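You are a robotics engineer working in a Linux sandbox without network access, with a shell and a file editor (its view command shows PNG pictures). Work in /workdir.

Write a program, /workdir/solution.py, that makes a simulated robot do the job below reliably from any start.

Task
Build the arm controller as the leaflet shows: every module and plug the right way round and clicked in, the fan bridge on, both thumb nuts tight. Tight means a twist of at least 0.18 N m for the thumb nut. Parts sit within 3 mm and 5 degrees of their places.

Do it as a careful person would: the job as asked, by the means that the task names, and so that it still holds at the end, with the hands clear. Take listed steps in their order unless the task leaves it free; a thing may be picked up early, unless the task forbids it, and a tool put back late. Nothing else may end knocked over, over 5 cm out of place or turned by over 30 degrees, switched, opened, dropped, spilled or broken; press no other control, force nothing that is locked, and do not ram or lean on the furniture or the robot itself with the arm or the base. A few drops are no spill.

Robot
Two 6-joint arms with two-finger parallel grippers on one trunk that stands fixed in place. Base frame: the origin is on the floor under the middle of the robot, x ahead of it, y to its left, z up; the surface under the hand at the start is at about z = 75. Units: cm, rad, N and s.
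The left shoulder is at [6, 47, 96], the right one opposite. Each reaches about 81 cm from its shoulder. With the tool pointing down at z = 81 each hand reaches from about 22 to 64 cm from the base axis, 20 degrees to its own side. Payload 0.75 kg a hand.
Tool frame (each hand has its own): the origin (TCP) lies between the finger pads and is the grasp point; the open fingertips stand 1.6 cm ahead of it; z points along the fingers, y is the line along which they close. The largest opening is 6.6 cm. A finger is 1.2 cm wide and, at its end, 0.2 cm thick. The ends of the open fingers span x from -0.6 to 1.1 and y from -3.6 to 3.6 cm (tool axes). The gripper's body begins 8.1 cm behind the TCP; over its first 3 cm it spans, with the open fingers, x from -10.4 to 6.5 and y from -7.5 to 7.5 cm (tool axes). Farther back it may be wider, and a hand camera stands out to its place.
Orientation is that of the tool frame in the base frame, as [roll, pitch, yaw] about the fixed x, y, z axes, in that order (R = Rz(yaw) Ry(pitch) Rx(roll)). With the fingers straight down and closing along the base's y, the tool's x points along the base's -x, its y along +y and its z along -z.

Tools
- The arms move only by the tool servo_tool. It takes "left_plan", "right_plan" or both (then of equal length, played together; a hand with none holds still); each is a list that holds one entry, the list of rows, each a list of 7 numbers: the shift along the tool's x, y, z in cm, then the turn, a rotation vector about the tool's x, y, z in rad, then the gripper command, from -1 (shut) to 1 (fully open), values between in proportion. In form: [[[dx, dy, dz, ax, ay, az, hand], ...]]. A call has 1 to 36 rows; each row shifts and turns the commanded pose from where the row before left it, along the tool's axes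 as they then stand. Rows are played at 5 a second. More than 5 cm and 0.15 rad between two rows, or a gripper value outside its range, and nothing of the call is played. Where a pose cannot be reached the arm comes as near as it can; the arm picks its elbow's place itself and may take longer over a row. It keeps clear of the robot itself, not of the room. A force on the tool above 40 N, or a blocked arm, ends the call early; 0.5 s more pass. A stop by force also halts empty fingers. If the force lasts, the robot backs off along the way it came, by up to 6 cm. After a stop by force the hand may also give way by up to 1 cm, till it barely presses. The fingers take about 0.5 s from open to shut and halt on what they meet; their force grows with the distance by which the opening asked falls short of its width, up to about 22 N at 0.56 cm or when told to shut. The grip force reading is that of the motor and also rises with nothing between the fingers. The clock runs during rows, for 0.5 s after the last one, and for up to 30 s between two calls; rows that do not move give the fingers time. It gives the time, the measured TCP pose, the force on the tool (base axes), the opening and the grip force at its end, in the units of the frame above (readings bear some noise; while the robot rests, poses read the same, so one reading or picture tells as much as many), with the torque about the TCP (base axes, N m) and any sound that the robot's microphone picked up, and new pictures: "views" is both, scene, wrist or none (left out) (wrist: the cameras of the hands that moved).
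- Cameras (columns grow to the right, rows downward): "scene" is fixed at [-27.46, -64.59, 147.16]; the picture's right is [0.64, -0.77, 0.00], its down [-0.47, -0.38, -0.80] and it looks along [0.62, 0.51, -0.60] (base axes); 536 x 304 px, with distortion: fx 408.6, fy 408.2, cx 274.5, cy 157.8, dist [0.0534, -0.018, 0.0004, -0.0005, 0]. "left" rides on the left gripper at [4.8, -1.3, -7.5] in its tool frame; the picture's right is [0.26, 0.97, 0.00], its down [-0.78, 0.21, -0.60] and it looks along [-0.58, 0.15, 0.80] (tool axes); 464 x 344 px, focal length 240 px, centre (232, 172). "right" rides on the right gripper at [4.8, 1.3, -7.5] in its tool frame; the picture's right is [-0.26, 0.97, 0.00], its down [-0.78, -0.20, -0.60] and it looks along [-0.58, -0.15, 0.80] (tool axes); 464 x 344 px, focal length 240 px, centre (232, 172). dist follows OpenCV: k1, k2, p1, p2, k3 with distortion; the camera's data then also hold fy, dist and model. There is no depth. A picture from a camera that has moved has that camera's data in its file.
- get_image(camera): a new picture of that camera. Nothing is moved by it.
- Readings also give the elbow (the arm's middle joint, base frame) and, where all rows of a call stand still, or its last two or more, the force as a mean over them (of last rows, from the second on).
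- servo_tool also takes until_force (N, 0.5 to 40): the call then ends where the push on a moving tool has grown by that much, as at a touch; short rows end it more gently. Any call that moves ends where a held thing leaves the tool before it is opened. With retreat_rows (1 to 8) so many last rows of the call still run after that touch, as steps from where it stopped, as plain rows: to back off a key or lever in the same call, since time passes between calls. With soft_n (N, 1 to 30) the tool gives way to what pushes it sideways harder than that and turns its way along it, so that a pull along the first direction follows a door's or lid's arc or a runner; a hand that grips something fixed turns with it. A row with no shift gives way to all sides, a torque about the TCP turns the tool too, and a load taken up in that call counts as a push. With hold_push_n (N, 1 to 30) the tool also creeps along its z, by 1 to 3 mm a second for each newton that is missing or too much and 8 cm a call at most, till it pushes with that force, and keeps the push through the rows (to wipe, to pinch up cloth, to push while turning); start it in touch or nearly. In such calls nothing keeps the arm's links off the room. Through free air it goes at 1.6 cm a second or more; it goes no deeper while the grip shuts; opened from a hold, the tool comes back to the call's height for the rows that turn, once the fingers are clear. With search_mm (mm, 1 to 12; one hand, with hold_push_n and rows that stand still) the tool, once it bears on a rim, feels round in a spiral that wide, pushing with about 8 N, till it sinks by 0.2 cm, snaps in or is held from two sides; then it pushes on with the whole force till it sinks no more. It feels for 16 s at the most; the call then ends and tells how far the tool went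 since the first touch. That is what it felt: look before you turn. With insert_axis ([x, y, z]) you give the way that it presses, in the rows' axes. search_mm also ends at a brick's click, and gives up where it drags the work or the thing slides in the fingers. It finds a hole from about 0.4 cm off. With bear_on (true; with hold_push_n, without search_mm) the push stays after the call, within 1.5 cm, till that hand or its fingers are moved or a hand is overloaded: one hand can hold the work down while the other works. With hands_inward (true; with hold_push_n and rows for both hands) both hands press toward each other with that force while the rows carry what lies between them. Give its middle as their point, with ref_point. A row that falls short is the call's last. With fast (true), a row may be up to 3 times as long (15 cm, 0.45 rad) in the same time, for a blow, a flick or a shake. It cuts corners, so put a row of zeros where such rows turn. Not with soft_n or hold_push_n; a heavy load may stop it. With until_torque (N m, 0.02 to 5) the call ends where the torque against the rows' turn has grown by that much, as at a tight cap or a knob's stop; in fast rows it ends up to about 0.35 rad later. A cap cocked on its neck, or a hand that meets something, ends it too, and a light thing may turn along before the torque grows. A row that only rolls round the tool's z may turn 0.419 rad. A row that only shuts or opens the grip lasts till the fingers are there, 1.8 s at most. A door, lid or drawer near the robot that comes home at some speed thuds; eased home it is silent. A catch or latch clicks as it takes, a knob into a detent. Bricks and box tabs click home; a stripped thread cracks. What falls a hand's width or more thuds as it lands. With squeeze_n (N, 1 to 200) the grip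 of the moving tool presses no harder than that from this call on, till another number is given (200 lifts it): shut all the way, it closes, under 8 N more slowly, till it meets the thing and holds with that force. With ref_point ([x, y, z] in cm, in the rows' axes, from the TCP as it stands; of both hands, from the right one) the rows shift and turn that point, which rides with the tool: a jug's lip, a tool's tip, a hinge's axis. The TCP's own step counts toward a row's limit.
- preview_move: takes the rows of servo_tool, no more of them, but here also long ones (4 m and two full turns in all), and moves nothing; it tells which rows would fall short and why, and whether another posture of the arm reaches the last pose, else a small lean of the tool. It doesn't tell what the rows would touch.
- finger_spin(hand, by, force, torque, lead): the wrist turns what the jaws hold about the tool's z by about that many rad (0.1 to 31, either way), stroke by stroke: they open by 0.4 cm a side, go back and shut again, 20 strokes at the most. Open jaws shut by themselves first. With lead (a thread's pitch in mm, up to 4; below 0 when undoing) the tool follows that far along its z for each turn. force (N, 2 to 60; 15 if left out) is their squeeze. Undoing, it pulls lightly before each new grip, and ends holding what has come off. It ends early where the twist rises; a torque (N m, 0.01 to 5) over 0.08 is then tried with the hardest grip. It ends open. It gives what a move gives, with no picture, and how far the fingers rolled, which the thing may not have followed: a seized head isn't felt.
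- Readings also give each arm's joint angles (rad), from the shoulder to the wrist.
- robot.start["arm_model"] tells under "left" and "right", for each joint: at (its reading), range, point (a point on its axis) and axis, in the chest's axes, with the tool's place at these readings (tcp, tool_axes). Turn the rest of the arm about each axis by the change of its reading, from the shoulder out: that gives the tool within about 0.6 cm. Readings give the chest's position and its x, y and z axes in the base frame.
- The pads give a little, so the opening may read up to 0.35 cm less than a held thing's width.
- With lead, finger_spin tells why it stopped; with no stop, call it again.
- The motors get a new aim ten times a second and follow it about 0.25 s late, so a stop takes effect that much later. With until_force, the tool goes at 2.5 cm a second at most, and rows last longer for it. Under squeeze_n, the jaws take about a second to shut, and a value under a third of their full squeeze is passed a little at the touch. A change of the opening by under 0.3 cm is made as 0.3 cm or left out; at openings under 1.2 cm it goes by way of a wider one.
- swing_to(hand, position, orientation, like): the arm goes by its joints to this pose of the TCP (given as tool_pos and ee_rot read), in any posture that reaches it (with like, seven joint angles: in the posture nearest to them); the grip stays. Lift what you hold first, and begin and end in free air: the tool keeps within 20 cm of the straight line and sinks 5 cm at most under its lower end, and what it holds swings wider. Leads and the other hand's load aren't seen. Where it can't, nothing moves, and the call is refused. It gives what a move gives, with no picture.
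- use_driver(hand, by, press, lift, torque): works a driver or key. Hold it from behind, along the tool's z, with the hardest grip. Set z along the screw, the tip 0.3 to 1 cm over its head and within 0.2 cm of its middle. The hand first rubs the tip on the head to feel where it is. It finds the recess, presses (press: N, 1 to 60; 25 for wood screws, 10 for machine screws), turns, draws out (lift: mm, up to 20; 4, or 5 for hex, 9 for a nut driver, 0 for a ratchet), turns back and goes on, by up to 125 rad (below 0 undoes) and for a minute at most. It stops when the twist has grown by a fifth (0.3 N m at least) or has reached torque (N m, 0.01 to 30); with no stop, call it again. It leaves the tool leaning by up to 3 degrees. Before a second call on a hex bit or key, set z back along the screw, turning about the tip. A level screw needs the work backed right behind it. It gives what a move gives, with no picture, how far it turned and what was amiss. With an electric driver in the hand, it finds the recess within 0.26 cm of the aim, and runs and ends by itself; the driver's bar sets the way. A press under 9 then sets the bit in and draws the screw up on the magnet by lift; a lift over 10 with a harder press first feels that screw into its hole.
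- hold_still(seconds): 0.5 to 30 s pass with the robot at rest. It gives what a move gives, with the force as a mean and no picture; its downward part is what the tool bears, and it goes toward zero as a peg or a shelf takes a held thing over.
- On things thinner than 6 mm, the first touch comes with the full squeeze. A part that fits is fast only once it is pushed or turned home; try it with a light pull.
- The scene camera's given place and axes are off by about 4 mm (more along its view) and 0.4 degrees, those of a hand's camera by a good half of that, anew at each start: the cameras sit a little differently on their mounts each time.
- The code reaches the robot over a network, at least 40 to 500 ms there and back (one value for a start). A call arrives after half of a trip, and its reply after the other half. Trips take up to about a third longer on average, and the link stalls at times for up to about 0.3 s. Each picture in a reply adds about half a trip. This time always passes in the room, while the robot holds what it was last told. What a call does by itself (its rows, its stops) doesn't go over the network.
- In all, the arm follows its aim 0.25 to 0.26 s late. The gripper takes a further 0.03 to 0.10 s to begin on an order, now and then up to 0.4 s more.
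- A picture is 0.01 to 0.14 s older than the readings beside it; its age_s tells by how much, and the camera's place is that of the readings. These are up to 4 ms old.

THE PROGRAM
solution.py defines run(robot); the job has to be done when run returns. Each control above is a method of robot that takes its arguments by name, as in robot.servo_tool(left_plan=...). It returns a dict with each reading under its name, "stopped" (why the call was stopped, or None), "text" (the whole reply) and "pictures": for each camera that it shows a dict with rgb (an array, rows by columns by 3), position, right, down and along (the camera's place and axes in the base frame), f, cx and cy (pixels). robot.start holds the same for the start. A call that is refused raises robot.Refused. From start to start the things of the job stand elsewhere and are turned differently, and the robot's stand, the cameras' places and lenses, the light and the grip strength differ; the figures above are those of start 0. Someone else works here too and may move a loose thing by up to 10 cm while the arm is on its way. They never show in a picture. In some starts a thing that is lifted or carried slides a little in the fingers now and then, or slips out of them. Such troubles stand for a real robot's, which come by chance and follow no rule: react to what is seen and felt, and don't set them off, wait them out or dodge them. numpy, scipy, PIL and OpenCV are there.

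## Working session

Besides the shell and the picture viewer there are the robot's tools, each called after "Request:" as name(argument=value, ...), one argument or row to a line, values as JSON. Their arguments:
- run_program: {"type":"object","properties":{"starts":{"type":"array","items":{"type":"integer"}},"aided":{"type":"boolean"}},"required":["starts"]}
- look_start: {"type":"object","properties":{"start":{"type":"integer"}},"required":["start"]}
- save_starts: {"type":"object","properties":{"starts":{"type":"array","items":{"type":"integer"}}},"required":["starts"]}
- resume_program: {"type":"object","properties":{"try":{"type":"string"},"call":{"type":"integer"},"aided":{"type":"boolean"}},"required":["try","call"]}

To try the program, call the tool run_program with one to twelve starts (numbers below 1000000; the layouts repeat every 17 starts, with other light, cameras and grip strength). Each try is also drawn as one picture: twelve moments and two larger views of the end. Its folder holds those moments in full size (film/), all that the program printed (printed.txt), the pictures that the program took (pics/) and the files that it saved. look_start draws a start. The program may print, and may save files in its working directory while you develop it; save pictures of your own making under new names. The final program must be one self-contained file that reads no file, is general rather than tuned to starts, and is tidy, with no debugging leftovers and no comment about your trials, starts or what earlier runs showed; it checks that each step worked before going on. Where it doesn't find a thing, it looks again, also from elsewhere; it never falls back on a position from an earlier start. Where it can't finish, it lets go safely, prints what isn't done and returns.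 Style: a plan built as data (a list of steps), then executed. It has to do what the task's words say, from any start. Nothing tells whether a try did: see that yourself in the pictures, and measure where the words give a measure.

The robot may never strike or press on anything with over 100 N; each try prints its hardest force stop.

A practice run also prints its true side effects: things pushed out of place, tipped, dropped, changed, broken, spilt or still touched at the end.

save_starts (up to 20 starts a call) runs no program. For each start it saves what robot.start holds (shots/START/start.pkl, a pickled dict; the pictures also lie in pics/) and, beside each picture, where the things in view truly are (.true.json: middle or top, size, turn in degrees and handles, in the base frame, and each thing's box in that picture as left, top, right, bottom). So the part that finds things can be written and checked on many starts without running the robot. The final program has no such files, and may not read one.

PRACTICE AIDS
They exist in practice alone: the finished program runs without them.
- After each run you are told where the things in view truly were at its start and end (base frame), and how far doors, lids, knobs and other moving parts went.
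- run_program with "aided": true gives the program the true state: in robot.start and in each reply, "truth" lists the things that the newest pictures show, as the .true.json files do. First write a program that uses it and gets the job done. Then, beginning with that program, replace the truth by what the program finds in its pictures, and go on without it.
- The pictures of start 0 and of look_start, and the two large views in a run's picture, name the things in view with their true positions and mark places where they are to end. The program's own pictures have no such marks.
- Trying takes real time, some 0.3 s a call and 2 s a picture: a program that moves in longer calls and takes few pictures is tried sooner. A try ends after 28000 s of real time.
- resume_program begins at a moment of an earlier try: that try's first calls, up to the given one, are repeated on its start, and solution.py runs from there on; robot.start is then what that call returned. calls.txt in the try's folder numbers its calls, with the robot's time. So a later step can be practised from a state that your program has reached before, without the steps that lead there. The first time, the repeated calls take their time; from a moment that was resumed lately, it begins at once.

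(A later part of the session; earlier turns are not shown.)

```bash
cd /workdir && wc -l src/*.py && cat src/g_bench.py
```

```text
   88 src/a_geom.py
   66 src/b_shape.py
  149 src/c_models.py
  324 src/d_vision.py
   58 src/e_kin.py
  280 src/f_arm.py
  466 src/g_bench.py
  171 src/h_grasp.py
  288 src/i_steps.py
   70 src/j_plan.py
 1960 total


# ---------------------------------------------------------------- what lies where

FLOOR = TABLE + TRAY_FLOOR
SAFE_HEIGHT, TRANSIT_HEIGHT = 108.0, FLOOR + 9.8  # of the tool: over all that stands near, and over the board
TALL = 103.0                                      # things beyond the tray's ends may be this high
PLATFORM = (19.0, 83.2)                           # front and top of the robot's own deck
CLEARANCE = 1.2
LYING_DOUBT, TILT_DOUBT = spreads(0.35, 0.35, 0.05, 0.003, 0.003, 0.12), spreads(0, 0, 0.08, 0.06, 0.06, 0)
FLAT_DOUBT, LEANING_DOUBT = spreads(0.2, 0.2, 0.02, 0.002, 0.002, 0.2), spreads(0.2, 0.2, 0.15, 0.15, 0.15, 0.2)
VIEW_DOUBT = spreads(0.12, 0.12, 0.03, 0.003, 0.003, 0.01)
SURE, CONFIRMED, LIKELY, STILL_THERE = 0.62, 0.5, 0.35, 0.26               # scores of a likeness
SEARCHES = 3                                      # rounds over the whole tray before a part is given up
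Sighting = namedtuple('Sighting', 'score share pose doubt')
NOT_SEEN, score_of = Sighting(0.0, 0.0, None, None), attrgetter('score')


class Thing:
    """Its pose counts from its carrier's: a hand, the calibration (which has the board's pose) or nothing."""

    def __init__(self, kind):
        self.kind, self.name, self.shape = kind, kind.name, kind.shape
        self.carrier, self.local, self.known = None, None, False
        self.last_seen, self.doubtful, self.vain_searches = None, False, 0

    def lose(self):
        self.last_seen = self.middle if self.known else self.last_seen
        self.carrier, self.known, self.doubtful = None, False, self.last_seen is not None

    def put(self, pose, carrier=None):
        self.carrier, self.local, self.known = carrier, inverse(carrier.pose) @ pose if carrier else pose, True
        self.plumb = inverse(pose) @ levelled(pose)
        middles, halves = self.shape.boxes.mean(1), np.ptp(self.shape.boxes, axis=1) / 2
        middles, halves = middles @ self.plumb[:3, :3], halves @ np.abs(self.plumb[:3, :3])
        self.level_boxes = middles - halves, middles + halves

    @property
    def pose(self):
        return self.carrier.pose @ self.local if self.carrier else self.local

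    @property
    def body(self):
        return Body(self.shape, self.pose)

    @property
    def middle(self):
        return apply(self.pose, self.shape.middle)

    @property
    def top(self):
        return apply(self.pose, self.shape.points)[:, 2].max()

    @property
    def upright(self):
        return slant(self.pose) < 0.5

    @property
    def lying(self):
        return self.known and self.carrier is None


def gap(points, thing):
    """How near these points come to a thing when they are lowered from above."""
    local, (low, high) = apply(inverse(thing.pose @ thing.plumb), points)[:, None], thing.level_boxes
    beyond = np.maximum(np.maximum((low - local) * (1, 1, 0), local - high), 0)
    return float(np.sqrt((beyond ** 2).sum(2).min(initial=np.inf)))


class Relief:
    """The heights of some things over a grid on the table, each thing widened by a margin."""

    CORNER, CELL, CELLS = np.array([0.0, -70.0]), 0.2, np.array([450, 700])

    def __init__(self, things, margin):
        grid, tops = np.full(self.CELLS[::-1], TABLE, np.float32), []
        for thing in things:
            for (x0, y0, _), (x1, y1, z) in zip(*thing.level_boxes):
                tops.append(apply(thing.pose @ thing.plumb, [(x0, y0, z), (x1, y0, z), (x1, y1, z), (x0, y1, z)]))
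        for top in sorted(tops, key=lambda top: top[0, 2]):
            cv2.fillConvexPoly(grid, self.cells(top), float(top[0, 2]))
        self.grid = cv2.dilate(grid, cv2.getStructuringElement(cv2.MORPH_ELLIPSE, (2 * round(margin / self.CELL) + 1,) * 2))
        self.grid[:, :round(PLATFORM[0] / self.CELL)] = PLATFORM[1]

    def cells(self, points):
        return np.clip(np.rint((points[..., :2] - self.CORNER) / self.CELL), 0, self.CELLS - 1).astype(np.int32)

    def under(self, points):
        cells = self.cells(points)
        return self.grid[cells[..., 1], cells[..., 0]]

    def headroom(self, points):
        return (points[..., 2] - self.under(points)).min(-1)

    def behind(self, view, pixel):
        """Where a part would stand whose middle shows at this pixel."""
        for height in np.arange(FLOOR + 7.0, TABLE - 0.3, -0.2):
            point = view.on_plane(pixel, height + 1.2)
            if self.under(point) >= height:
                return np.r_[point[:2], self.under(point)]


def patches(view, mask, height):
    """The patches of a mask, largest first, each as points on the plane at that height."""
    count, labels, stats, _ = cv2.connectedComponentsWithStats(cv2.morphologyEx(
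        mask.astype(np.uint8), cv2.MORPH_OPEN, np.ones((3, 3), np.uint8)))
    order = 1 + np.argsort(-stats[1:, cv2.CC_STAT_AREA])
    return [view.on_plane(np.argwhere(labels == i)[:, ::-1], height) for i in order if stats[i, cv2.CC_STAT_AREA] > 300]


def outline(points):
    """Middle, size (short side first) and heading of the short side of the least rectangle round the points."""
    middle, size, angle = cv2.minAreaRect(points[:, :2].astype(np.float32))
    return np.array(middle), np.sort(size), np.radians(angle + 90 * (size[0] > size[1]))


def judge(view, others, body, doubt, halo=3):
    """Fit a part's model to the picture, and score the likeness."""
    fit = locate(view, others, [body], shift(*apply(body.pose, body.shape.middle)), doubt, (1.5, 1.0, 0.7, 0.7))
    body = Body(body.shape, fit.motion @ body.pose)
    share, off_tint = appraise(view, others, body)
    likeness = (matches(view, others, [body], 1, halo).max() + fit.agreement) / 2 - max(0.0, off_tint - 0.1)
    return Sighting(likeness + 0.4 * (explained(view, others, body) - 0.65), share, body.pose, fit.doubt)


def guesses(view, others, kind, place, tumbled, lean=(0, 0)):
    """The best sighting of a part that stands flat at a place and, if it may have tumbled, of one on each of its faces."""
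    origin = shift(*place)
    for i, poses in enumerate(postures(kind, lean)):
        trials = [(*search(view, others, [Body(kind.shape, origin @ pose)], origin, spreads(0.4, 0.4, 0, 0, 0, 0)), pose)
                  for pose in poses]
        motion, _, pose = max(trials, key=lambda trial: trial[1])
        body = Body(kind.shape, origin @ from_vector(motion) @ pose)
        if i == 0 and not any(lean):
            yield judge(view, others, body, FLAT_DOUBT)
        if not tumbled:
            break
        yield judge(view, others, body, LEANING_DOUBT)


def settle(scenes, kind, place):
    """The sighting of a part at a place that holds best in all these pairs of a view and the other things in it."""
    def track(seen):
        sightings = []
        for view, others in scenes * 2:
            seen = judge(view, others, Body(kind.shape, seen.pose), seen.doubt + VIEW_DOUBT, halo=10)
            sightings = (sightings + [seen])[-len(scenes):]
        scores, shares = np.array([seen[:2] for seen in sightings]).T
        scatter = np.ptp([apply(seen.pose, kind.shape.middle) for seen in sightings], axis=0).max()
        flat = slant(seen.pose) < 0.03
        return seen._replace(score=scores @ shares / max(shares.sum(), 1.0) - 0.3 * scatter + 0.02 * flat)

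    best = NOT_SEEN
    for leans in ([(0, 0)], [(0.45, 0), (-0.45, 0), (0, 0.45), (0, -0.45)]):
        for scene in scenes if best.score < SURE else []:
            firsts = [seen for lean in leans for seen in guesses(*scene, kind, place, True, lean)]
            best = max(best, *map(track, sorted(firsts, key=score_of)[-4:]), key=score_of)
    return best


class Bench:
    def __init__(self, robot):
        self.calibration = Calibration()
        self.arms = [Arm(robot, name, self.calibration) for name in SHOULDER]
        self.board, self.tray = (Thing(Kind(name, 1, 1, shape, []))
                                 for name, shape in (('board', board_shape()), ('tray', tray_shape())))
        self.parts = [Thing(kind) for kind in KIT for _ in range(kind.count)]
        self.focus = np.r_[np.mean([arm.read[:2, 3] for arm in self.arms], 0), FLOOR]
        self.last_heading, self.calibrated, self.views = None, [], deque(maxlen=16)
        self.hunches_tried, self.holds_tried = [], []

    def things(self, without=()):
        return [thing for thing in [self.tray, self.board] + self.parts if thing.known and thing not in without]

    def fitted(self):
        return [part for part in self.parts if part.carrier is self.calibration]

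    def bodies(self, view, without=()):
        floor = [] if self.tray.known else [Body(BARE_FLOOR, shift(*self.focus))]
        return [thing.body for thing in self.things(without)] + floor + view.fingers()

    def relief(self, margin, without=()):
        return Relief([thing for thing in self.things(without) if thing.carrier not in self.arms], margin)

    def beyond_tray(self, points):
        """How far points lie outside the tray, across it and along it."""
        return np.abs(apply(inverse(self.tray.pose), points)[..., :2]) - TRAY_SIZE / 2

    def overhang(self, points):
        """How far the hand with these points reaches past the tray's ends, where something tall may stand."""
        beyond = self.beyond_tray(points)[..., 1] if self.tray.known else 0.0
        return np.maximum(beyond * (points[..., 2] < TALL), 0).max(-1)

    # -------- getting about

    def use(self, arm):
        """Have this arm, and only this one, over the work."""
        for other in self.arms:
            if other is not arm:
                self.park(other)
        if arm.parked:
            arm.move(self.perch(arm), straight=False)
            arm.parked = False

    def perch(self, arm):
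        outward = (self.focus if self.board.known else arm.pose[:3, 3]) - SHOULDER[arm.name]
        place = SHOULDER[arm.name][:2] + unit(outward[:2]) * min(norm(outward[:2]), 45.0)
        return shift(*place, SAFE_HEIGHT) @ turn(z=np.arctan2(outward[1], outward[0])) @ POINTING_DOWN

    def park(self, arm):
        if not arm.parked:
            self.travel(arm, self.perch(arm))
            arm.move(tool_pose(arm.name, PARKING_ANGLES[arm.name]), straight=False)
            arm.parked = True

    def travel(self, arm, goal, opening=None):
        """Go to goal clear of all that is known. A load is carried low, so that it has no height to fall from."""
        start, load, relief = arm.pose, arm.load, self.relief(CLEARANCE)
        stride, least = (1.5, FLOOR) if load else (3.0, TRANSIT_HEIGHT)
        points = np.vstack([PALM_POINTS, open_fingers(arm.width)]
                           + ([apply(load.local, lattice(load.shape.low, load.shape.high, 1.5))] if load else []))

        def way(*stops):
            poses = np.array([start] + [pose for a, b in zip(stops, stops[1:]) for pose in path(arm.name, a, b, stride)[1:]])
            hands = np.array([apply(pose, points) for pose in poses])
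            needs = np.maximum(poses[:, 2, 3] + CLEARANCE - relief.headroom(hands), least)
            needs[[0, -1]] = np.maximum(needs, poses[:, 2, 3])[[0, -1]]
            along = stride * np.arange(len(poses))
            heights = (needs - np.abs(along[:, None] - along)).max(1)
            heights = np.minimum(np.maximum.accumulate(heights), np.maximum.accumulate(heights[::-1])[::-1])
            hands[..., 2] += (heights - poses[:, 2, 3])[:, None]
            poses[:, 2, 3] = heights
            overhangs = self.overhang(hands)
            risk = (10 * (np.maximum(overhangs - max(1.5, *overhangs[[0, -1]]), 0) ** 2).sum()
                    + 20 * sum(arm.angles_at(pose) is None for pose in poses))
            return risk + len(poses) + (0.5 * (hands[..., 2].min(1) - FLOOR).sum() if load else 0), risk, poses

        ways = [way(start, goal)]
        if self.tray.known and (load or ways[0][1] > 0):
            for via in apply(self.tray.pose, lattice((-8, -16, 0), (8, 16, 0), 4.0)):
                via[2] = max(start[2, 3], goal[2, 3]) if load else max(min(start[2, 3], goal[2, 3]), least)
                ways.append(way(start, frame(via, start[:3, :3]), frame(via, goal[:3, :3]), goal))
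        poses = min(ways, key=lambda way: way[0])[2]
        arm.rise(poses[0][2, 3] - start[2, 3])
        arm.opening = opening or arm.opening
        arm.move(*poses[1:], poses[-1], goal, stride=1.5 * stride)

    def look_at(self, target, distance, roll=0.0, slope=-0.3):
        """Look at target with the hand that is better placed, from farther off if it has no room; None if out of reach."""
        arm = min(self.arms, key=lambda arm: (not arm.load, arm.vantage(target, distance, roll, slope)[0] + 0.35 * arm.parked))
        if self.board.known:
            self.calibrate(arm)
        relief, points = self.relief(CLEARANCE), np.vstack([PALM_POINTS, open_fingers(FULL_OPENING)])
        for distance in np.arange(distance, 45.0, 3.0):
            pose = arm.vantage(target, distance, roll, slope)[1]
            if pose is None:
                continue
            hand = apply(pose, points)
            if self.overhang(hand) < 2 and self.overhang(hand * (1, 1, 0)) < 5 and relief.headroom(hand) > 2:
                self.use(arm)
                self.travel(arm, pose, None if arm.load else FULL_OPENING)
                return self.look(arm)
        return None

    # -------- the board and the tray

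    def look(self, arm):
        """Take a picture and learn from the board, if it is in it, where the hand is."""
        view = arm.picture()
        view.shows_board = self.board.known and self.register(view)
        self.views.append(view)
        if self.board.known and arm in self.calibrated and not view.shows_board:
            if gap(apply(arm.pose, [FINGERTIP]) * (1, 1, 0), self.board) == 0:
                self.board.doubtful = True
                raise Setback('the board is not where it was')
        return view

    def fit_board(self, view):
        built, doubt = [self.board] + self.fitted(), self.calibration.expected_error(view.arm)[0]
        scales = (2.0, 1.2, 0.7, 0.7) if view.arm in self.calibrated else (4.0, 3.0, 2.0, 1.2, 0.7, 0.7)
        return locate(view, self.bodies(view, built), [thing.body for thing in built], view.arm.pose, doubt, scales)

    def register(self, view):
        arm, fit = view.arm, self.fit_board(view)
        seen = inverse(fit.motion @ self.board.pose) @ arm.pose
        as_expected = arm in self.calibrated and norm((inverse(self.board.pose) @ arm.pose - seen)[:3, 3]) < 0.3
        if fit.agreement < (0.4 if as_expected else 0.55):
            return False
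        ground = self.calibration.ground
        self.calibration.learn(arm, seen, fit.doubt)
        drift = self.calibration.ground @ inverse(ground)
        for thing in self.things():
            thing.local = drift @ thing.local if thing.lying else thing.local
        for earlier in self.views:
            earlier.pose = drift @ earlier.pose
        view.pose = arm.pose @ arm.mount
        self.focus, self.last_heading = self.board.pose[:3, 3], heading(self.board.pose)
        return True

    def find_board(self):
        """Seek the board by its green and, if it has been seen, round its last pose."""
        for arm in self.arms:
            arm.rise(TRANSIT_HEIGHT + 2.0 - arm.pose[2, 3])
        turns = () if self.last_heading is None else (0, 0.15, -0.15, 0.3, -0.3, 0.45, -0.45)
        earlier = [(self.focus[:2], self.last_heading + angle) for angle in turns]
        self.board.lose()
        targets = [self.focus + (x, y, 0) for y in (0, 18, -18) for x in (0, -12, 12)]
        for _ in range(14):
            view = targets and self.look_at(targets.pop(0), 33.0)
            if not view:
                continue
            red, green, blue = blur(view.image, 1.5).transpose(2, 0, 1)
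            green = (green > 1.25 * red) & (green > 1.03 * blue) & (green > 25)
            outlines = [outline(points) for points in patches(view, green, FLOOR + PCB_TOP)[:2]]
            places = [(middle, yaw) for middle, size, yaw in outlines if np.abs(size / PCB_SIZE - 1).max() < 0.2]
            if any(self.try_board(view, *place) for place in places + earlier):
                self.board.doubtful = False
                return
            for middle, size, _ in outlines:
                if size.max() < 1.3 * PCB_SIZE.max() and size.prod() > 25 and norm(middle - view.on_plane((232, 80), FLOOR)[:2]) > 2:
                    targets.insert(0, np.r_[middle, FLOOR])
        raise Setback('the board is nowhere to be seen')

    def try_board(self, view, middle, yaw):
        def agreement(yaw):
            self.calibration.place_board(middle, yaw)
            self.board.put(self.calibration.pose, self.calibration)
            return self.fit_board(view).agreement

        agreement(max((yaw, wrap(yaw + np.pi)), key=agreement))
        if not self.register(view):
            self.board.lose()
        return self.board.known

    def calibrate(self, arm):
        """Look at the board from three sides, once for each arm."""
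        if arm in self.calibrated:
            return
        self.use(arm)
        seen = 0
        for distance, roll in ((30.0, 0.0), (22.0, 1.1), (22.0, -1.1)):
            pose = arm.vantage(self.focus, distance, roll)[1]
            if pose is not None:
                self.travel(arm, pose)
                seen += self.look(arm).shows_board
        if seen < 2:
            self.board.doubtful = True
            raise Setback(f'the {arm.name} hand does not see the board')
        self.calibrated.append(arm)

    def find_tray(self):
        """Gather the tray's blue from views round the board till it has the tray's size. Returns those views."""
        self.calibration.pin_ground()
        views = []
        for distance, roll in ((30.0, 0.0), (36.0, 0.5), (36.0, -0.5)):
            views += filter(None, [self.look_at(apply(self.board.pose, (0, y, 0)), distance, roll) for y in (0, 17, -17)])
            blue_points = [self.board.pose[:3, 3]]
            for view in views:
                red, green, blue = blur(view.image, 1.5).transpose(2, 0, 1)
                for points in patches(view, (blue > 1.3 * red) & (green > 1.17 * red) & (blue > 1.06 * green) & (blue > 60), FLOOR):
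                    distances = np.linalg.norm(points - blue_points[0], axis=1)
                    blue_points += [points] * bool(distances.min() < 16 and distances.max() < 40)
            middle, size, yaw = outline(np.vstack(blue_points))
            if np.abs(size - TRAY_SIZE).max() < 3.5:
                self.tray.put(shift(*middle, TABLE) @ turn(z=yaw))
                return views
        raise Setback('the tray is not to be made out')

    # -------- the loose parts

    def follow(self, view, part, least_share=0.7):
        """Correct a part's pose if the view should show it; lose the part if it is not there."""
        others, sight = self.bodies(view, [part]), part.middle - view.pose[:3, 3]
        if norm(sight) < 38 and unit(sight)[2] < -0.6 and appraise(view, others, part.body)[0] > least_share:
            seen = judge(view, others, part.body, LYING_DOUBT + TILT_DOUBT * (slant(part.pose) > 0.05))
            if seen.score > STILL_THERE:
                part.put(seen.pose, part.carrier)
            else:
                part.lose()

    def identify(self, view, place):
        """The sighting and the kind of part that best explain what is seen at a place."""
        others, best = self.bodies(view), (NOT_SEEN, None)
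        for kind in KIT:
            tumbled = any(part.kind is kind and part.doubtful and not part.known for part in self.parts)
            share, off_tint = appraise(view, others, Body(kind.shape, shift(*place) @ turn(z=heading(self.board.pose))))
            if share > 0.4 and (tumbled or off_tint < 0.55):
                for seen in guesses(view, others, kind, place, tumbled):
                    if seen.share > 0.6 and seen.score > best[0].score:
                        best = seen, kind
        return best

    def missing(self, kind=None):
        return [part for part in self.parts if not part.known and kind in (None, part.kind)]

    def take_stock(self, view, margin=0.0):
        """Follow the lying parts, and seek the missing ones in the spots of the picture that nothing explains.

        Returns the sightings that call for a closer look, with their kinds, the best first.
        """
        for part in self.parts:
            if part.lying:
                self.follow(view, part)
        relief, hunches = self.relief(0.0), []
        for pixel in odd_spots(view, self.bodies(view)) if self.missing() else []:
            place = relief.behind(view, pixel)
            taken = any(gap(place[None], part) < 0.3 for part in self.parts if part.lying)
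            on_board = place[2] > FLOOR + 1 and not any(part.doubtful for part in self.missing())
            in_range = (self.beyond_tray(place) < (margin, 0)).all() and place[0] > PLATFORM[0] + 1.5
            if self.missing() and in_range and not taken and not on_board:
                seen, kind = self.identify(view, place)
                if seen.score > SURE and self.missing(kind):
                    self.missing(kind)[0].put(seen.pose)
                elif seen.score > LIKELY:
                    hunches.append((seen, kind))
        return sorted(hunches, key=lambda hunch: -hunch[0].score)

    def examine(self, part):
        """Look at a part from three sides and settle how it lies; lose it if it is not there after all."""
        views = filter(None, (self.look_at(part.middle, 18.0, roll, slope=0.0) for roll in (0.0, 1.6, -1.6, 0.8, -0.8)))
        scenes, seen = [(view, self.bodies(view, [part])) for view in list(islice(views, 3))], NOT_SEEN
        if len(scenes) > 1:
            x, y, z = middle = oddest_point(scenes, np.r_[part.middle[:2], FLOOR] + lattice((-3, -3, 0), (3, 3, 6.5), 0.25))
            seen = settle(scenes, part.kind, (x, y, np.clip(self.relief(0.0, [part]).under(middle), z - 1.5, z - 0.4)))
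        if seen.score > CONFIRMED:
            part.put(seen.pose)
            part.doubtful = False
        else:
            part.lose()

    def find_parts(self):
        """Look where the missing parts were last seen, then over the tray and beside it, till all are known."""
        vantages = [(np.r_[part.last_seen[:2], FLOOR], 24.0, roll, 6.0) for roll in (0.0, 1.6)
                    for part in self.parts if part.doubtful and part.last_seen is not None]
        vantages += [(apply(self.tray.pose, (x, y, TRAY_FLOOR)), distance, roll, margin)
                     for x, distance, roll, margin in ((0, 30, 0, 0), (5, 26, 0.5, 0), (-5, 26, -0.5, 6), (0, 30, -1.0, 6), (0, 30, 1.0, 6))
                     for y in (0, 16, -16)]
        while True:
            for part in self.parts:
                if part.lying and part.doubtful:
                    self.examine(part)
            if all(part.vain_searches >= SEARCHES for part in self.missing()):
                return
            if not vantages:
                self.hunches_tried.clear()
                for part in self.missing():
                    part.vain_searches += 1
                return
            *vantage, margin = vantages.pop(0)
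            view = self.look_at(*vantage)
            for seen, kind in self.take_stock(view, margin) if view else []:
                middle = apply(seen.pose, kind.shape.middle)
                if self.missing(kind) and all(norm(middle - other) > 1.5 for other in self.hunches_tried):
                    self.hunches_tried.append(middle)
                    part = self.missing(kind)[0]
                    part.put(seen.pose)
                    part.doubtful = True

    def survey(self):
        """See to it that the board, the tray and the parts are known."""
        if self.board.doubtful or not self.board.known:
            self.find_board()
        if not self.tray.known:
            for view in self.find_tray():
                self.take_stock(view)
        self.find_parts()
```

```bash
cd /workdir && cat src/h_grasp.py
```

```text
# ---------------------------------------------------------------- choosing a hand, a grip and a place

# A hold's grip is the tool's pose in the part's axes. A makeshift hold serves to move the part, never to fit it.
Hold = namedtuple('Hold', 'arm grip width makeshift', defaults=[False])
Route = namedtuple('Route', 'strain part hold seat spot')
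TILTS = (0.0, 0.12, -0.12, 0.24, -0.24, 0.36, -0.36, 0.47, -0.47)
STEEPEST = (-0.85, 0.58)                          # tilts at which the gripper's body still clears the floor
PICK_PLAY, NARROW_PLAY, RELEASE_PLAY = 1.5, 0.8, 1.2                      # how much wider than the part the jaws open
BOARD_MARKS = lattice((-5, -8, PCB_TOP), (5, 8, PCB_TOP), 2.0)
FERRY_STRAIN, OFF_TRAY_STRAIN, MAKESHIFT_STRAIN, RETRY_STRAIN = 6.0, 5.0, 6.0, 12.0


def upright_grips(part):
    """A tilted grip lies higher, so that the fingertips' lower corners get no deeper than level ones."""
    tip = FINGERTIP if part.kind.symmetry else FINGERTIP * (0, 0, 1)
    return [(shift(x, y, z + 0.5 * abs(tilt)) @ turn(z=np.radians(angle + flip)) @ POINTING_DOWN @ turn(y=tilt) @ shift(*-tip), width)
            for (x, y, z), angle, width in part.kind.grips for flip in (0, 180) for tilt in TILTS]


def level_grips(part, middle, size, tilts):
    """Grips through a point of a part, however it lies, across each of its level axes; size holds the widths."""
    pose, lowest = part.pose, apply(part.pose, part.shape.points)[:, 2].min()
    axes = (pose if part.kind.symmetry else pose @ turn(z=np.arctan2(-pose[2, 0], pose[2, 1])))[:3, :3].T
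    for across, width in zip([*axes, *-axes], [*size, *size]):
        if abs(across[2]) < 0.5 and width < FULL_OPENING - 1:
            sideways = unit(np.cross(across, (0, 0, -1)))
            for tilt in tilts:
                tool = frame(middle, np.c_[sideways, across, np.cross(sideways, across)]) @ turn(y=tilt)
                depth = min(0.35, (middle[2] - lowest - 0.5) / -tool[2, 2])
                yield inverse(pose) @ tool @ shift(z=depth) @ shift(*-FINGERTIP), width


def waist_grips(part):
    return level_grips(part, apply(part.pose, part.shape.waist), part.shape.high - part.shape.low, (STEEPEST[1], 0.3, 0.0, -0.3))


def top_grips(part):
    """Shallow grips, for a part that lies too close to other things for the fingers to get down beside it."""
    pose, boxes = part.pose, part.shape.boxes
    tops = apply(pose, boxes.mean(1))[:, 2] + np.ptp(boxes, axis=1) @ np.abs(pose[2, :3]) / 2
    corners = boxes[tops > part.top - 0.5].reshape(-1, 3)
    middle = apply(pose, (corners.min(0) + corners.max(0)) / 2)
    return level_grips(part, np.r_[middle[:2], part.top - 0.3], np.ptp(corners, axis=0), (0.3, 0.0, -0.3))


def uprightness(pose):
    """Which way up a part comes to rest from this pose: 1 on its feet, 0 on a side, -1 on its head."""
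    return np.sign(pose[2, 2]) * (np.argmax(np.abs(pose[2, :3])) == 2)


def topple(part, pose):
    """The angle through which a part falls onto a face when it is let go in this pose."""
    up = pose[2, :3] if part.kind.symmetry else np.array([norm(pose[2, :2]), pose[2, 2]])
    return np.arccos(min(np.abs(up).max(), 1.0))


def best_posture(part, hold):
    """The pose, within the hand's tilts, in which to set a part down so that it comes to rest as upright as can be."""
    def badness(pose):
        too_tall = np.ptp(apply(pose, part.shape.points)[:, 2]) > 4.2
        return 1.8 * topple(part, pose) - uprightness(pose) + 3 * too_tall

    poses = [POINTING_DOWN @ turn(y=tilt) @ inverse(hold.grip) for tilt in np.linspace(*STEEPEST, 72)]
    return part.shape.resting(min(poses, key=badness))


class Planner:
    """Weighs the ways to handle one part among the other things as they now lie."""

    def __init__(self, bench, part):
        self.bench, self.part = bench, part
        self.relief, self.others = bench.relief(0.8, [part]), bench.things([part])
        choices = [upright_grips, waist_grips, top_grips] if part.upright else [waist_grips, top_grips]
        self.holds = [Hold(arm, grip, width, grips is not choices[0])
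                      for grips in choices for grip, width in grips(part) for arm in bench.arms]

    def strain(self, hold, pose, play):
        """How awkward it is to hold the part at this pose: by stretch, tilt, crowding and reaching past the tray's ends."""
        tool = pose @ hold.grip
        q, palm = hold.arm.angles_at(tool), apply(tool, PALM_POINTS)
        if q is None or self.relief.headroom(palm) < 0.3:
            return np.inf
        fingers = apply(tool, open_fingers(hold.width + play))
        low = fingers[fingers[:, 2] < FLOOR + 8]
        room = min([gap(low, thing) for thing in self.others if norm((thing.middle - tool[:3, 3])[:2]) < thing.shape.radius + 8]
                   + [np.linalg.norm(np.maximum(fingers[:, ::2] - PLATFORM, 0), axis=1).min()])
        excesses = [(1.0 - q[2]) / 0.3, slant(tool @ POINTING_DOWN) / 0.3, (0.5 - room) / 0.1, self.bench.overhang(palm) - 0.5]
        return float((np.maximum(excesses, 0) ** 2).sum()) if room > 0.03 and excesses[3] < 5.5 else np.inf

    def pick(self, hold):
        """The strain of taking the part as it lies, and how much wider than it the jaws should open."""
        pose = self.part.pose
        failures = sum((np.abs(offset(pose @ hold.grip, tool)) < (0.8, 0.4, 0.2)).all() for tool in self.bench.holds_tried)
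        extra = hold.arm.parked + MAKESHIFT_STRAIN * hold.makeshift + RETRY_STRAIN * failures
        return min((extra + self.strain(hold, pose, play) + 8 * (PICK_PLAY - play), play) for play in (PICK_PLAY, NARROW_PLAY))

    def seat_strain(self, hold, seat):
        """Strain at a seat on the board, where the camera should see the board and a nut needs room to roll."""
        board, is_nut = self.bench.board.pose, not self.part.kind.symmetry
        tool = board @ seat @ hold.grip
        roll = joint_angles(hold.arm.name, tool)[5]
        if hold.makeshift or is_nut and (slant(tool @ POINTING_DOWN) > 0.05 or roll > 0.5):
            return np.inf
        x, y, z = apply(inverse(tool @ hold.arm.mount) @ board, BOARD_MARKS).T
        in_sight = ((np.abs(x) < 0.9 * z) & (y > -0.7 * z) & (y < -0.2 * z)).sum()
        return self.strain(hold, board @ seat, RELEASE_PLAY) + 4 * np.exp(-in_sight / 5) + 0.2 * (roll + np.pi) * is_nut

    def free_spots(self, postures, spacing):
        """Pairs of a detour and a pose where the part may be laid down, on the tray or just in front of it."""
        bench, shape = self.bench, self.part.shape
        places = apply(bench.tray.pose, lattice((-15, -21, 0), (15, 21, 0), spacing))
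        in_front = (PLATFORM[0] + 8 < places[:, 0]) & (places[:, 0] < bench.tray.pose[0, 3])
        for posture in postures:
            ground = self.relief.under(places[:, None] + apply(posture, lattice(shape.low - 0.3, shape.high + 0.3, 1.0)))
            on_tray, on_table = (np.abs(ground - height).max(1) < 0.05 for height in (FLOOR, TABLE))
            for place, free, inside in zip(places, on_tray | (on_table & in_front), on_tray):
                if free:
                    spot = shift(*place[:2], FLOOR if inside else TABLE) @ posture
                    yield OFF_TRAY_STRAIN * (not inside) + 0.05 * norm(to_vector(inverse(self.part.pose) @ spot) * (1, 1, 1, 5, 5, 5)), spot

    def any_way_round(self, posture):
        return self.free_spots([turn(z=yaw) @ posture for yaw in np.arange(8) * np.pi / 4], 3.0)

    def put_aside(self, hold):
        """The best route by which this hold lays the part down, as upright as can be."""
        posture = best_posture(self.part, hold)
        unsteadiness = 2 * apply(posture, self.part.shape.middle)[2] + (topple(self.part, posture) / 0.07) ** 2
        routes = [Route(detour + unsteadiness + self.strain(hold, spot, RELEASE_PLAY), self.part, hold, None, spot)
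                  for detour, spot in self.any_way_round(posture)]
        return min(routes, key=lambda route: route.strain, default=Route(np.inf, self.part, hold, None, None))

    def onward(self, hold, seats):
        """What this hold can do: bring an upright part to a seat, or turn a tumbled one toward its feet."""
        if self.part.upright:
            return min((Route(self.seat_strain(hold, seat), self.part, hold, seat, None) for seat in seats),
                       key=lambda route: route.strain)
        if uprightness(best_posture(self.part, hold)) > min(uprightness(self.part.pose), 0):
            return self.put_aside(hold)
        return Route(np.inf, self.part, hold, None, None)

    def cheapest(self, strains, spot, play, limit):
        """The hold, if any, whose strain so far and at this spot add up to the least under limit; and that sum."""
        choice = None
        for i in np.argsort(strains):
            if strains[i] >= limit:
                break
            total = strains[i] + self.strain(self.holds[i], spot, play)
            if total < limit:
                limit, choice = total, self.holds[i]
        return limit, choice

    def best_route(self, seats):
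        """The best way onward: at once, or first to a spot where the part is taken anew."""
        part = self.part
        picks = np.array([self.pick(hold)[0] for hold in self.holds])
        routes = [self.onward(hold, seats) for hold in self.holds]
        ends = np.array([route.strain + MAKESHIFT_STRAIN * route.hold.makeshift for route in routes])
        if not np.isfinite(picks).any() or not np.isfinite(ends).any():
            return Route(np.inf, part, None, None, None)
        best = routes[np.argmin(picks + ends)]._replace(strain=(picks + ends).min())
        if best.strain > picks.min() + ends.min() + FERRY_STRAIN:
            spots = (self.free_spots([turn(z=heading(self.bench.board.pose))], 1.5) if part.upright
                     else self.any_way_round(part.shape.resting(part.pose)))
            for detour, spot in spots:
                rest, second = self.cheapest(ends + detour + FERRY_STRAIN, spot, PICK_PLAY, best.strain - picks.min())
                total, first = self.cheapest(picks + rest, spot, RELEASE_PLAY, best.strain if second else 0)
                if first:
                    best = Route(total, part, first, None, spot)
        return best
```

```bash
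cd /workdir && cat src/i_steps.py src/j_plan.py
```

```text
# ---------------------------------------------------------------- handling a part

GRASP_DOUBTS = [spreads(0.06, 0.05, 0.04, 0.012, 0.01, 0.02),             # as it was taken,
                spreads(0.25, 0.05, 0.3, 0.012, 0.015, 0.02),             # slid in the fingers,
                spreads(0.3, 0.08, 0.3, 0.02, 0.2, 0.03)]                 # and swung round between them
NUT_DOUBT = spreads(0.04, 0.04, 0.2, 0.01, 0.01, 0.001)
NUT_START, NUT_HOME = 5.57, 5.04                  # heights on the board: set on the thread, and screwed down
GRIP_PUSH, FINGERTIP_PUSH = 25.0, 36.0
ROLL_LIMIT = 2.7
TIGHT_TWIST = 0.25                                # N m as read, with the wrist's own friction of about 0.04


def check_way_round(bench, view, part):
    """Try an upright part's model turned the other ways round, and keep what fits best."""
    if part.kind.symmetry and part.upright:
        others = bench.bodies(view, [part])
        poses = [part.pose @ turn(z=quarter * np.pi / 2) for quarter in range(4 // part.kind.symmetry)]
        part.put(max((judge(view, others, Body(part.shape, pose), LYING_DOUBT) for pose in poses), key=lambda seen: seen.score).pose)


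def take_hold(bench, part, hold):
    """Shut the fingers on a part. Returns False if it turns out not to lie as was thought."""
    arm, planned = hold.arm, part.pose
    bench.calibrate(arm)
    bench.use(arm)
    gate, opening = part.top - apply(part.pose @ hold.grip, FINGERTIP)[2], hold.width + Planner(bench, part).pick(hold)[1]
    bench.travel(arm, shift(z=gate + 3.0) @ part.pose @ hold.grip, opening)
    bench.holds_tried.append(part.pose @ hold.grip)
    for height in (3.0, 0.6):
        arm.approach(shift(z=gate + height) @ part.pose @ hold.grip)
        view = bench.look(arm)
        bench.follow(view, part, 0.25)
        if height > 1:
            if part.known:
                check_way_round(bench, view, part)
            bench.take_stock(view)
        if not part.known or part.doubtful:
            return False
        if (np.abs(offset(part.pose, planned)) > (1.5, 1.5, 0.4)).any():
            bench.holds_tried.pop()
            return False
    arm.clicked = False
    if arm.ease(part.pose @ hold.grip, [FINGERTIP], gate, 0.0, 0.12) > 0.3:
        part.doubtful = True
        raise Setback(f'the fingers do not get down beside the {part.name}')
    astray = to_vector(inverse(part.pose @ hold.grip) @ arm.pose) * (1, 0, 1, 0, 1, 0)
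    arm.jaws(0.0)
    if not -0.7 < arm.width - hold.width < 1.0:
        part.doubtful = True
        if arm.width < 0.4:
            part.lose()
        arm.jaws(opening)
        raise Setback(f'the fingers missed the {part.name}')
    bench.hunches_tried, bench.holds_tried, part.vain_searches = [], [], 0
    part.put(arm.pose @ inverse(hold.grip @ from_vector(astray)), arm)
    arm.load, part.grasped = part, part.local
    return True


def look_in_hand(bench, arm, wary=False):
    """Learn where the hand is and how its load sits in it, if wary with less trust in the grasp."""
    view, part = bench.look(arm), arm.load
    body, tip = Body(part.shape, arm.pose @ part.grasped), arm.pose @ shift(*FINGERTIP)
    fits = [locate(view, bench.bodies(view, [part]), [body], tip, doubt) for doubt in GRASP_DOUBTS]
    choice = np.argmax([fit.agreement - (0.02 if wary else 0.1) * i for i, fit in enumerate(fits)])
    part.put(fits[choice].motion @ body.pose, arm)
    if choice:
        part.grasped = part.local


def let_go(arm, play=RELEASE_PLAY, height=0.3):
    """Open the jaws and lift the fingertips to a height over the part's top."""
    part, arm.load = arm.load, None
    arm.relax()
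    if part.carrier is arm:
        part.put(part.pose)
    start = arm.pose
    arm.jaws(arm.width + play)
    arm.withdraw(start, part.top - apply(start, FINGERTIP)[2] + height)


def lay_down(bench, arm, spot):
    part = arm.load
    bench.travel(arm, shift(z=CLEARANCE) @ spot @ inverse(part.local))
    look_in_hand(bench, arm)
    arm.clicked = False
    arm.ease(spot @ inverse(part.local), [apply(part.local, part.shape.middle)], 0.3, 0.5, 0.2)
    let_go(arm)
    if slant(spot) < 0.1 and slant(part.pose) < 0.1:
        part.put(shift(*part.pose[:2, 3], apply(spot, part.shape.points)[:, 2].min()) @ turn(z=heading(part.pose)))
    else:
        part.doubtful = True


def fetch(bench, name, seats):
    """Get a part of this name into a hand that can bring it to one of the seats. Returns that hand and that seat."""
    for _ in range(10):
        bench.survey()
        routes = [Planner(bench, part).best_route(seats) for part in bench.parts if part.name == name and part.lying]
        route = min(routes, key=lambda route: route.strain, default=None)
        if route is None or not np.isfinite(route.strain):
            for route in routes:
                route.part.lose()
            raise Setback(f'no {name} is to be found within reach')
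        if take_hold(bench, route.part, route.hold):
            arm = route.hold.arm
            arm.withdraw(arm.pose, 0.6)
            if route.spot is None:
                return arm, route.seat
            lay_down(bench, arm, route.spot)
    raise Setback(f'no grip brings the {name} to its place')


def enter(bench, arm, seat, rim, marks):
    """Lower the load onto its seat; marks are its points that must be centred before they pass the height rim.

    It is in when it comes to rest well under the rim: as the model has that, or as an earlier touch has felt it.
    """
    part, gate, touches = arm.load, rim + 0.18, []

    def goal(height=0.0):
        return shift(z=height) @ bench.board.pose @ seat @ inverse(part.local)

    bench.travel(arm, goal(gate + 1.5))
    for attempt, miss in enumerate((0, 0, 0.2, -0.2, 0)):
        for height in (1.5, 0.6):
            arm.approach(goal(gate + height))
            look_in_hand(bench, arm, wary=bool(touches))
            if arm.angles_at(goal()) is None:
                raise Setback(f'the {part.name} has shifted too far in the fingers')
        arm.clicked, aim = False, goal() @ shift(x=miss)
        arm.ease(aim, apply(part.local, marks), gate, 0.3, guided=True)
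        aside, height, _ = offset(part.pose, aim @ part.local)
        bench.calibration.board_was_touched()
        touches.append(apply(arm.pose, FINGERTIP)[2])
        sank_deeper = height < rim + 0.3 and touches[-1] < max(touches) - 0.28
        if arm.clicked or sank_deeper or height + aside < 0.1 + rim / 2 + 0.025 * attempt:
            return
        arm.relax()
        arm.withdraw(arm.pose, 0.3)
    raise Setback(f'the {part.name} does not go in')


def inspect(bench, arm, part, seat, doubt):
    """Look at a part on the board and fix it there. Returns its offset from the seat."""
    view = bench.look(arm)
    seen = judge(view, bench.bodies(view, [part]), Body(part.shape, bench.board.pose @ seat), doubt)
    if seen.score < STILL_THERE:
        part.lose()
        raise Setback(f'the {part.name} is not to be seen in its place')
    part.put(seen.pose, bench.calibration)
    return offset(part.local, seat)


def push_on_top(bench, arm, part):
    """Press a part that stands in its socket with the shut fingertips, which point straight down if the arm has the reach."""
    point = apply(part.pose, (*part.kind.grips[0][0][:2], part.shape.high[2]))
    goal = shift(*point) @ turn(z=heading(arm.pose @ POINTING_DOWN)) @ POINTING_DOWN @ shift(*-FINGERTIP)
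    if not arm.reaches_well(goal):
        goal = frame(point, arm.pose[:3, :3]) @ shift(*-FINGERTIP)
    arm.rise(goal[2, 3] + 2.0 - arm.pose[2, 3])
    arm.jaws(0.0)
    arm.approach(shift(z=2.0) @ goal)
    bench.look(arm)
    arm.approach(shift(z=0.6) @ goal)
    arm.clicked = False
    arm.ease(goal, [FINGERTIP], 0.0, 0.6, 0.1)
    arm.press(FINGERTIP_PUSH)
    arm.relax()
    arm.withdraw(arm.pose, 0.4)
    bench.calibration.board_was_touched()
    return arm.clicked


def mend_latches(bench, arm):
    """For each latch that was heard to let go, press the nearest parts till one of them clicks again."""
    for _ in range(3):
        if arm.pops:
            place = arm.pops.pop()
            near = [part for part in bench.fitted() if gap(place[None], part) < 4]
            any(push_on_top(bench, arm, part) for part in sorted(near, key=lambda part: gap(place[None], part)))


# ---------------------------------------------------------------- the steps

def look_over_kit(bench):
    bench.survey()


def plug_in(bench, name, socket):
    x, y, size_x, size_y = SOCKETS[socket]
    arm, seat = fetch(bench, name, [shift(x, y, PCB_TOP)])
    part = arm.load
    enter(bench, arm, seat, SOCKET_TOP - PCB_TOP, [(0, -size_y / 2, 0), (0, size_y / 2, 0)])
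    arm.press(GRIP_PUSH)
    let_go(arm)
    arm.rise(2.0)
    doubt = spreads(0.05, 0.05, 0.3, 0.03, 0.03, 0.03)
    aside, up, angle = inspect(bench, arm, part, seat, doubt)
    clicked = arm.clicked
    if not clicked or up > 0.25:
        clicked |= push_on_top(bench, arm, part)
        arm.rise(2.0)
        aside, up, angle = inspect(bench, arm, part, seat, doubt)
    mend_latches(bench, arm)
    if not clicked or aside > 0.25 or up > 0.25 or angle > 0.09:
        part.put(part.pose @ turn(z=np.pi * (part.kind.symmetry == 2)))
        raise Setback(f'the {name} has not clicked home')


def lay_on_studs(bench, name):
    studs = np.array(list(STUDS.values()))
    arm, seat = fetch(bench, name, [shift(*studs.mean(0), POST_TOP)])
    part = arm.load
    enter(bench, arm, seat, STUD_TOP - POST_TOP, np.c_[studs - studs.mean(0), (0, 0)])
    let_go(arm)
    arm.rise(3.0)
    aside, up, angle = inspect(bench, arm, part, seat, spreads(0.15, 0.15, 0.4, 0.03, 0.03, 0.02))
    if aside > 0.25 or up > 0.3 or angle > 0.05:
        part.put(part.pose)
        raise Setback(f'the {name} does not lie flat on its posts')


def fix_on_stud(bench, nut, stud):
    height = np.clip((inverse(bench.board.pose) @ nut.pose)[2, 3], NUT_HOME, NUT_START)
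    nut.put(bench.board.pose @ shift(*stud, height), bench.calibration)


def hold_nut_on_stud(bench, name, stud):
    """Take hold of the nut that is on a stud already, or else set one on it. Returns the hand."""
    seats = [shift(*stud, NUT_START) @ turn(z=yaw) for yaw in np.arange(8) * np.pi / 4]
    for _ in range(3):
        bench.survey()
        for nut in bench.things():
            if nut.name == name and nut.upright and offset(nut.pose, bench.board.pose @ seats[0])[0] < 1:
                fix_on_stud(bench, nut, stud)
                planner = Planner(bench, nut)
                hold = min(planner.holds, key=lambda hold: planner.seat_strain(hold, nut.local))
                if take_hold(bench, nut, hold):
                    return hold.arm
    arm, seat = fetch(bench, name, seats)
    nut = arm.load
    enter(bench, arm, seat, STUD_TOP - NUT_START, [(0, 0, 0)])
    arm.clicked = False
    arm.press(10.0)
    if offset(inverse(bench.board.pose) @ nut.pose, seat)[1] < NUT_HOME - NUT_START + 0.1:
        nut.doubtful = True
        arm.relax()
        arm.withdraw(arm.pose, 1.0)
        raise Setback(f'the {name} drops down the stud, and so is the wrong way up')
    return arm


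def take_nut_anew(bench, arm, stud):
    """Let go, roll the hand back well over the bridge and take the nut again. Returns its axis' place in the hand."""
    nut = arm.load
    let_go(arm, 2.2, -0.5)
    arm.unroll(-ROLL_LIMIT)
    bench.calibration.board_was_touched()
    inspect(bench, arm, nut, shift(*stud, np.clip(nut.local[2, 3], NUT_HOME, NUT_START)), NUT_DOUBT)
    goal = nut.pose @ shift(*nut.kind.grips[0][0]) @ turn(z=heading(inverse(nut.pose) @ arm.pose @ POINTING_DOWN))
    arm.centre(goal @ POINTING_DOWN @ shift(z=-FINGERTIP[2]), (0, 0, FINGERTIP[2]))
    arm.load = nut
    arm.jaws(0.0)
    return (inverse(arm.pose) @ nut.pose)[:3, 3]


def screw_on(bench, name, stud):
    arm = hold_nut_on_stud(bench, name, STUDS[stud])
    nut = arm.load
    axis = nut.local[:3, 3]
    fix_on_stud(bench, nut, STUDS[stud])
    for stroke in range(14):
        if stroke < 2 or nut.local[2, 3] > NUT_START - 0.1:
            arm.clicked = False
            arm.press(10.0)
        stopped = arm.roll(ROLL_LIMIT - arm.angles[5], axis, until_torque=0.14)
        axis = take_nut_anew(bench, arm, STUDS[stud])
        if stopped and nut.local[2, 3] < NUT_HOME + 0.35:
            if arm.wring(axis, TIGHT_TWIST):
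                let_go(arm)
                arm.rise(2.0)
                inspect(bench, arm, nut, shift(*STUDS[stud], NUT_HOME), NUT_DOUBT)
                return
            axis = take_nut_anew(bench, arm, STUDS[stud])
    raise Setback(f'the {name} does not come tight')


# ---------------------------------------------------------------- the job

PLAN = [
    ('looking over the kit', look_over_kit),
    ('the processor', plug_in, 'processor', 'processor'),
    ('the regulator', plug_in, 'regulator', 'regulator'),
    ('the relay', plug_in, 'relay', 'relay'),
    ('the BASE driver', plug_in, 'red driver', 'BASE'),
    ('the LIFT driver', plug_in, 'yellow driver', 'LIFT'),
    ('the GRIP driver', plug_in, 'white driver', 'GRIP'),
    ('the inner terminal plug', plug_in, 'terminal plug', 'inner terminal'),
    ('the outer terminal plug', plug_in, 'terminal plug', 'outer terminal'),
    ('the fan bridge', lay_on_studs, 'fan bridge'),
    ('the first thumb nut', screw_on, 'thumb nut', 'first stud'),
    ('the second thumb nut', screw_on, 'thumb nut', 'second stud'),
]
ATTEMPTS = 6


def free_hands(bench):
    """Lay down or let go what a hand still holds, and lift the hand clear."""
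    for arm in bench.arms:
        part = arm.load
        if part and arm.width < 0.4:
            arm.load = None
            if part.carrier is arm:
                part.lose()
        elif part and part.carrier is arm:
            arm.relax()
            if bench.board.doubtful:
                bench.find_board()
            route = Planner(bench, part).put_aside(Hold(arm, inverse(part.local), arm.width))
            if route.spot is None:
                raise Setback(f'there is no room to lay the {part.name} down')
            lay_down(bench, arm, route.spot)
        elif part:
            let_go(arm)
        if not arm.parked:
            arm.relax()
            arm.rise(TRANSIT_HEIGHT - arm.pose[2, 3])


def draw_back(bench):
    for arm in bench.arms:
        bench.park(arm)


def carry_out(bench, action, arguments):
    for attempt in range(ATTEMPTS):
        try:
            if attempt or any(arm.load for arm in bench.arms):
                free_hands(bench)
            action(bench, *arguments)
            return True
        except Setback as setback:
            print(f'setback: {setback}')
            bench.calibration.board_was_touched(0.6)
    return False


def run(robot):
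    bench = Bench(robot)
    to_do = list(PLAN)
    while to_do and carry_out(bench, to_do[0][1], to_do[0][2:]):
        to_do.pop(0)
    if not carry_out(bench, draw_back, ()):
        to_do.append(('drawing the hands back',))
    print('not done: ' + ', '.join(step[0] for step in to_do) if to_do else 'the controller is built')
```

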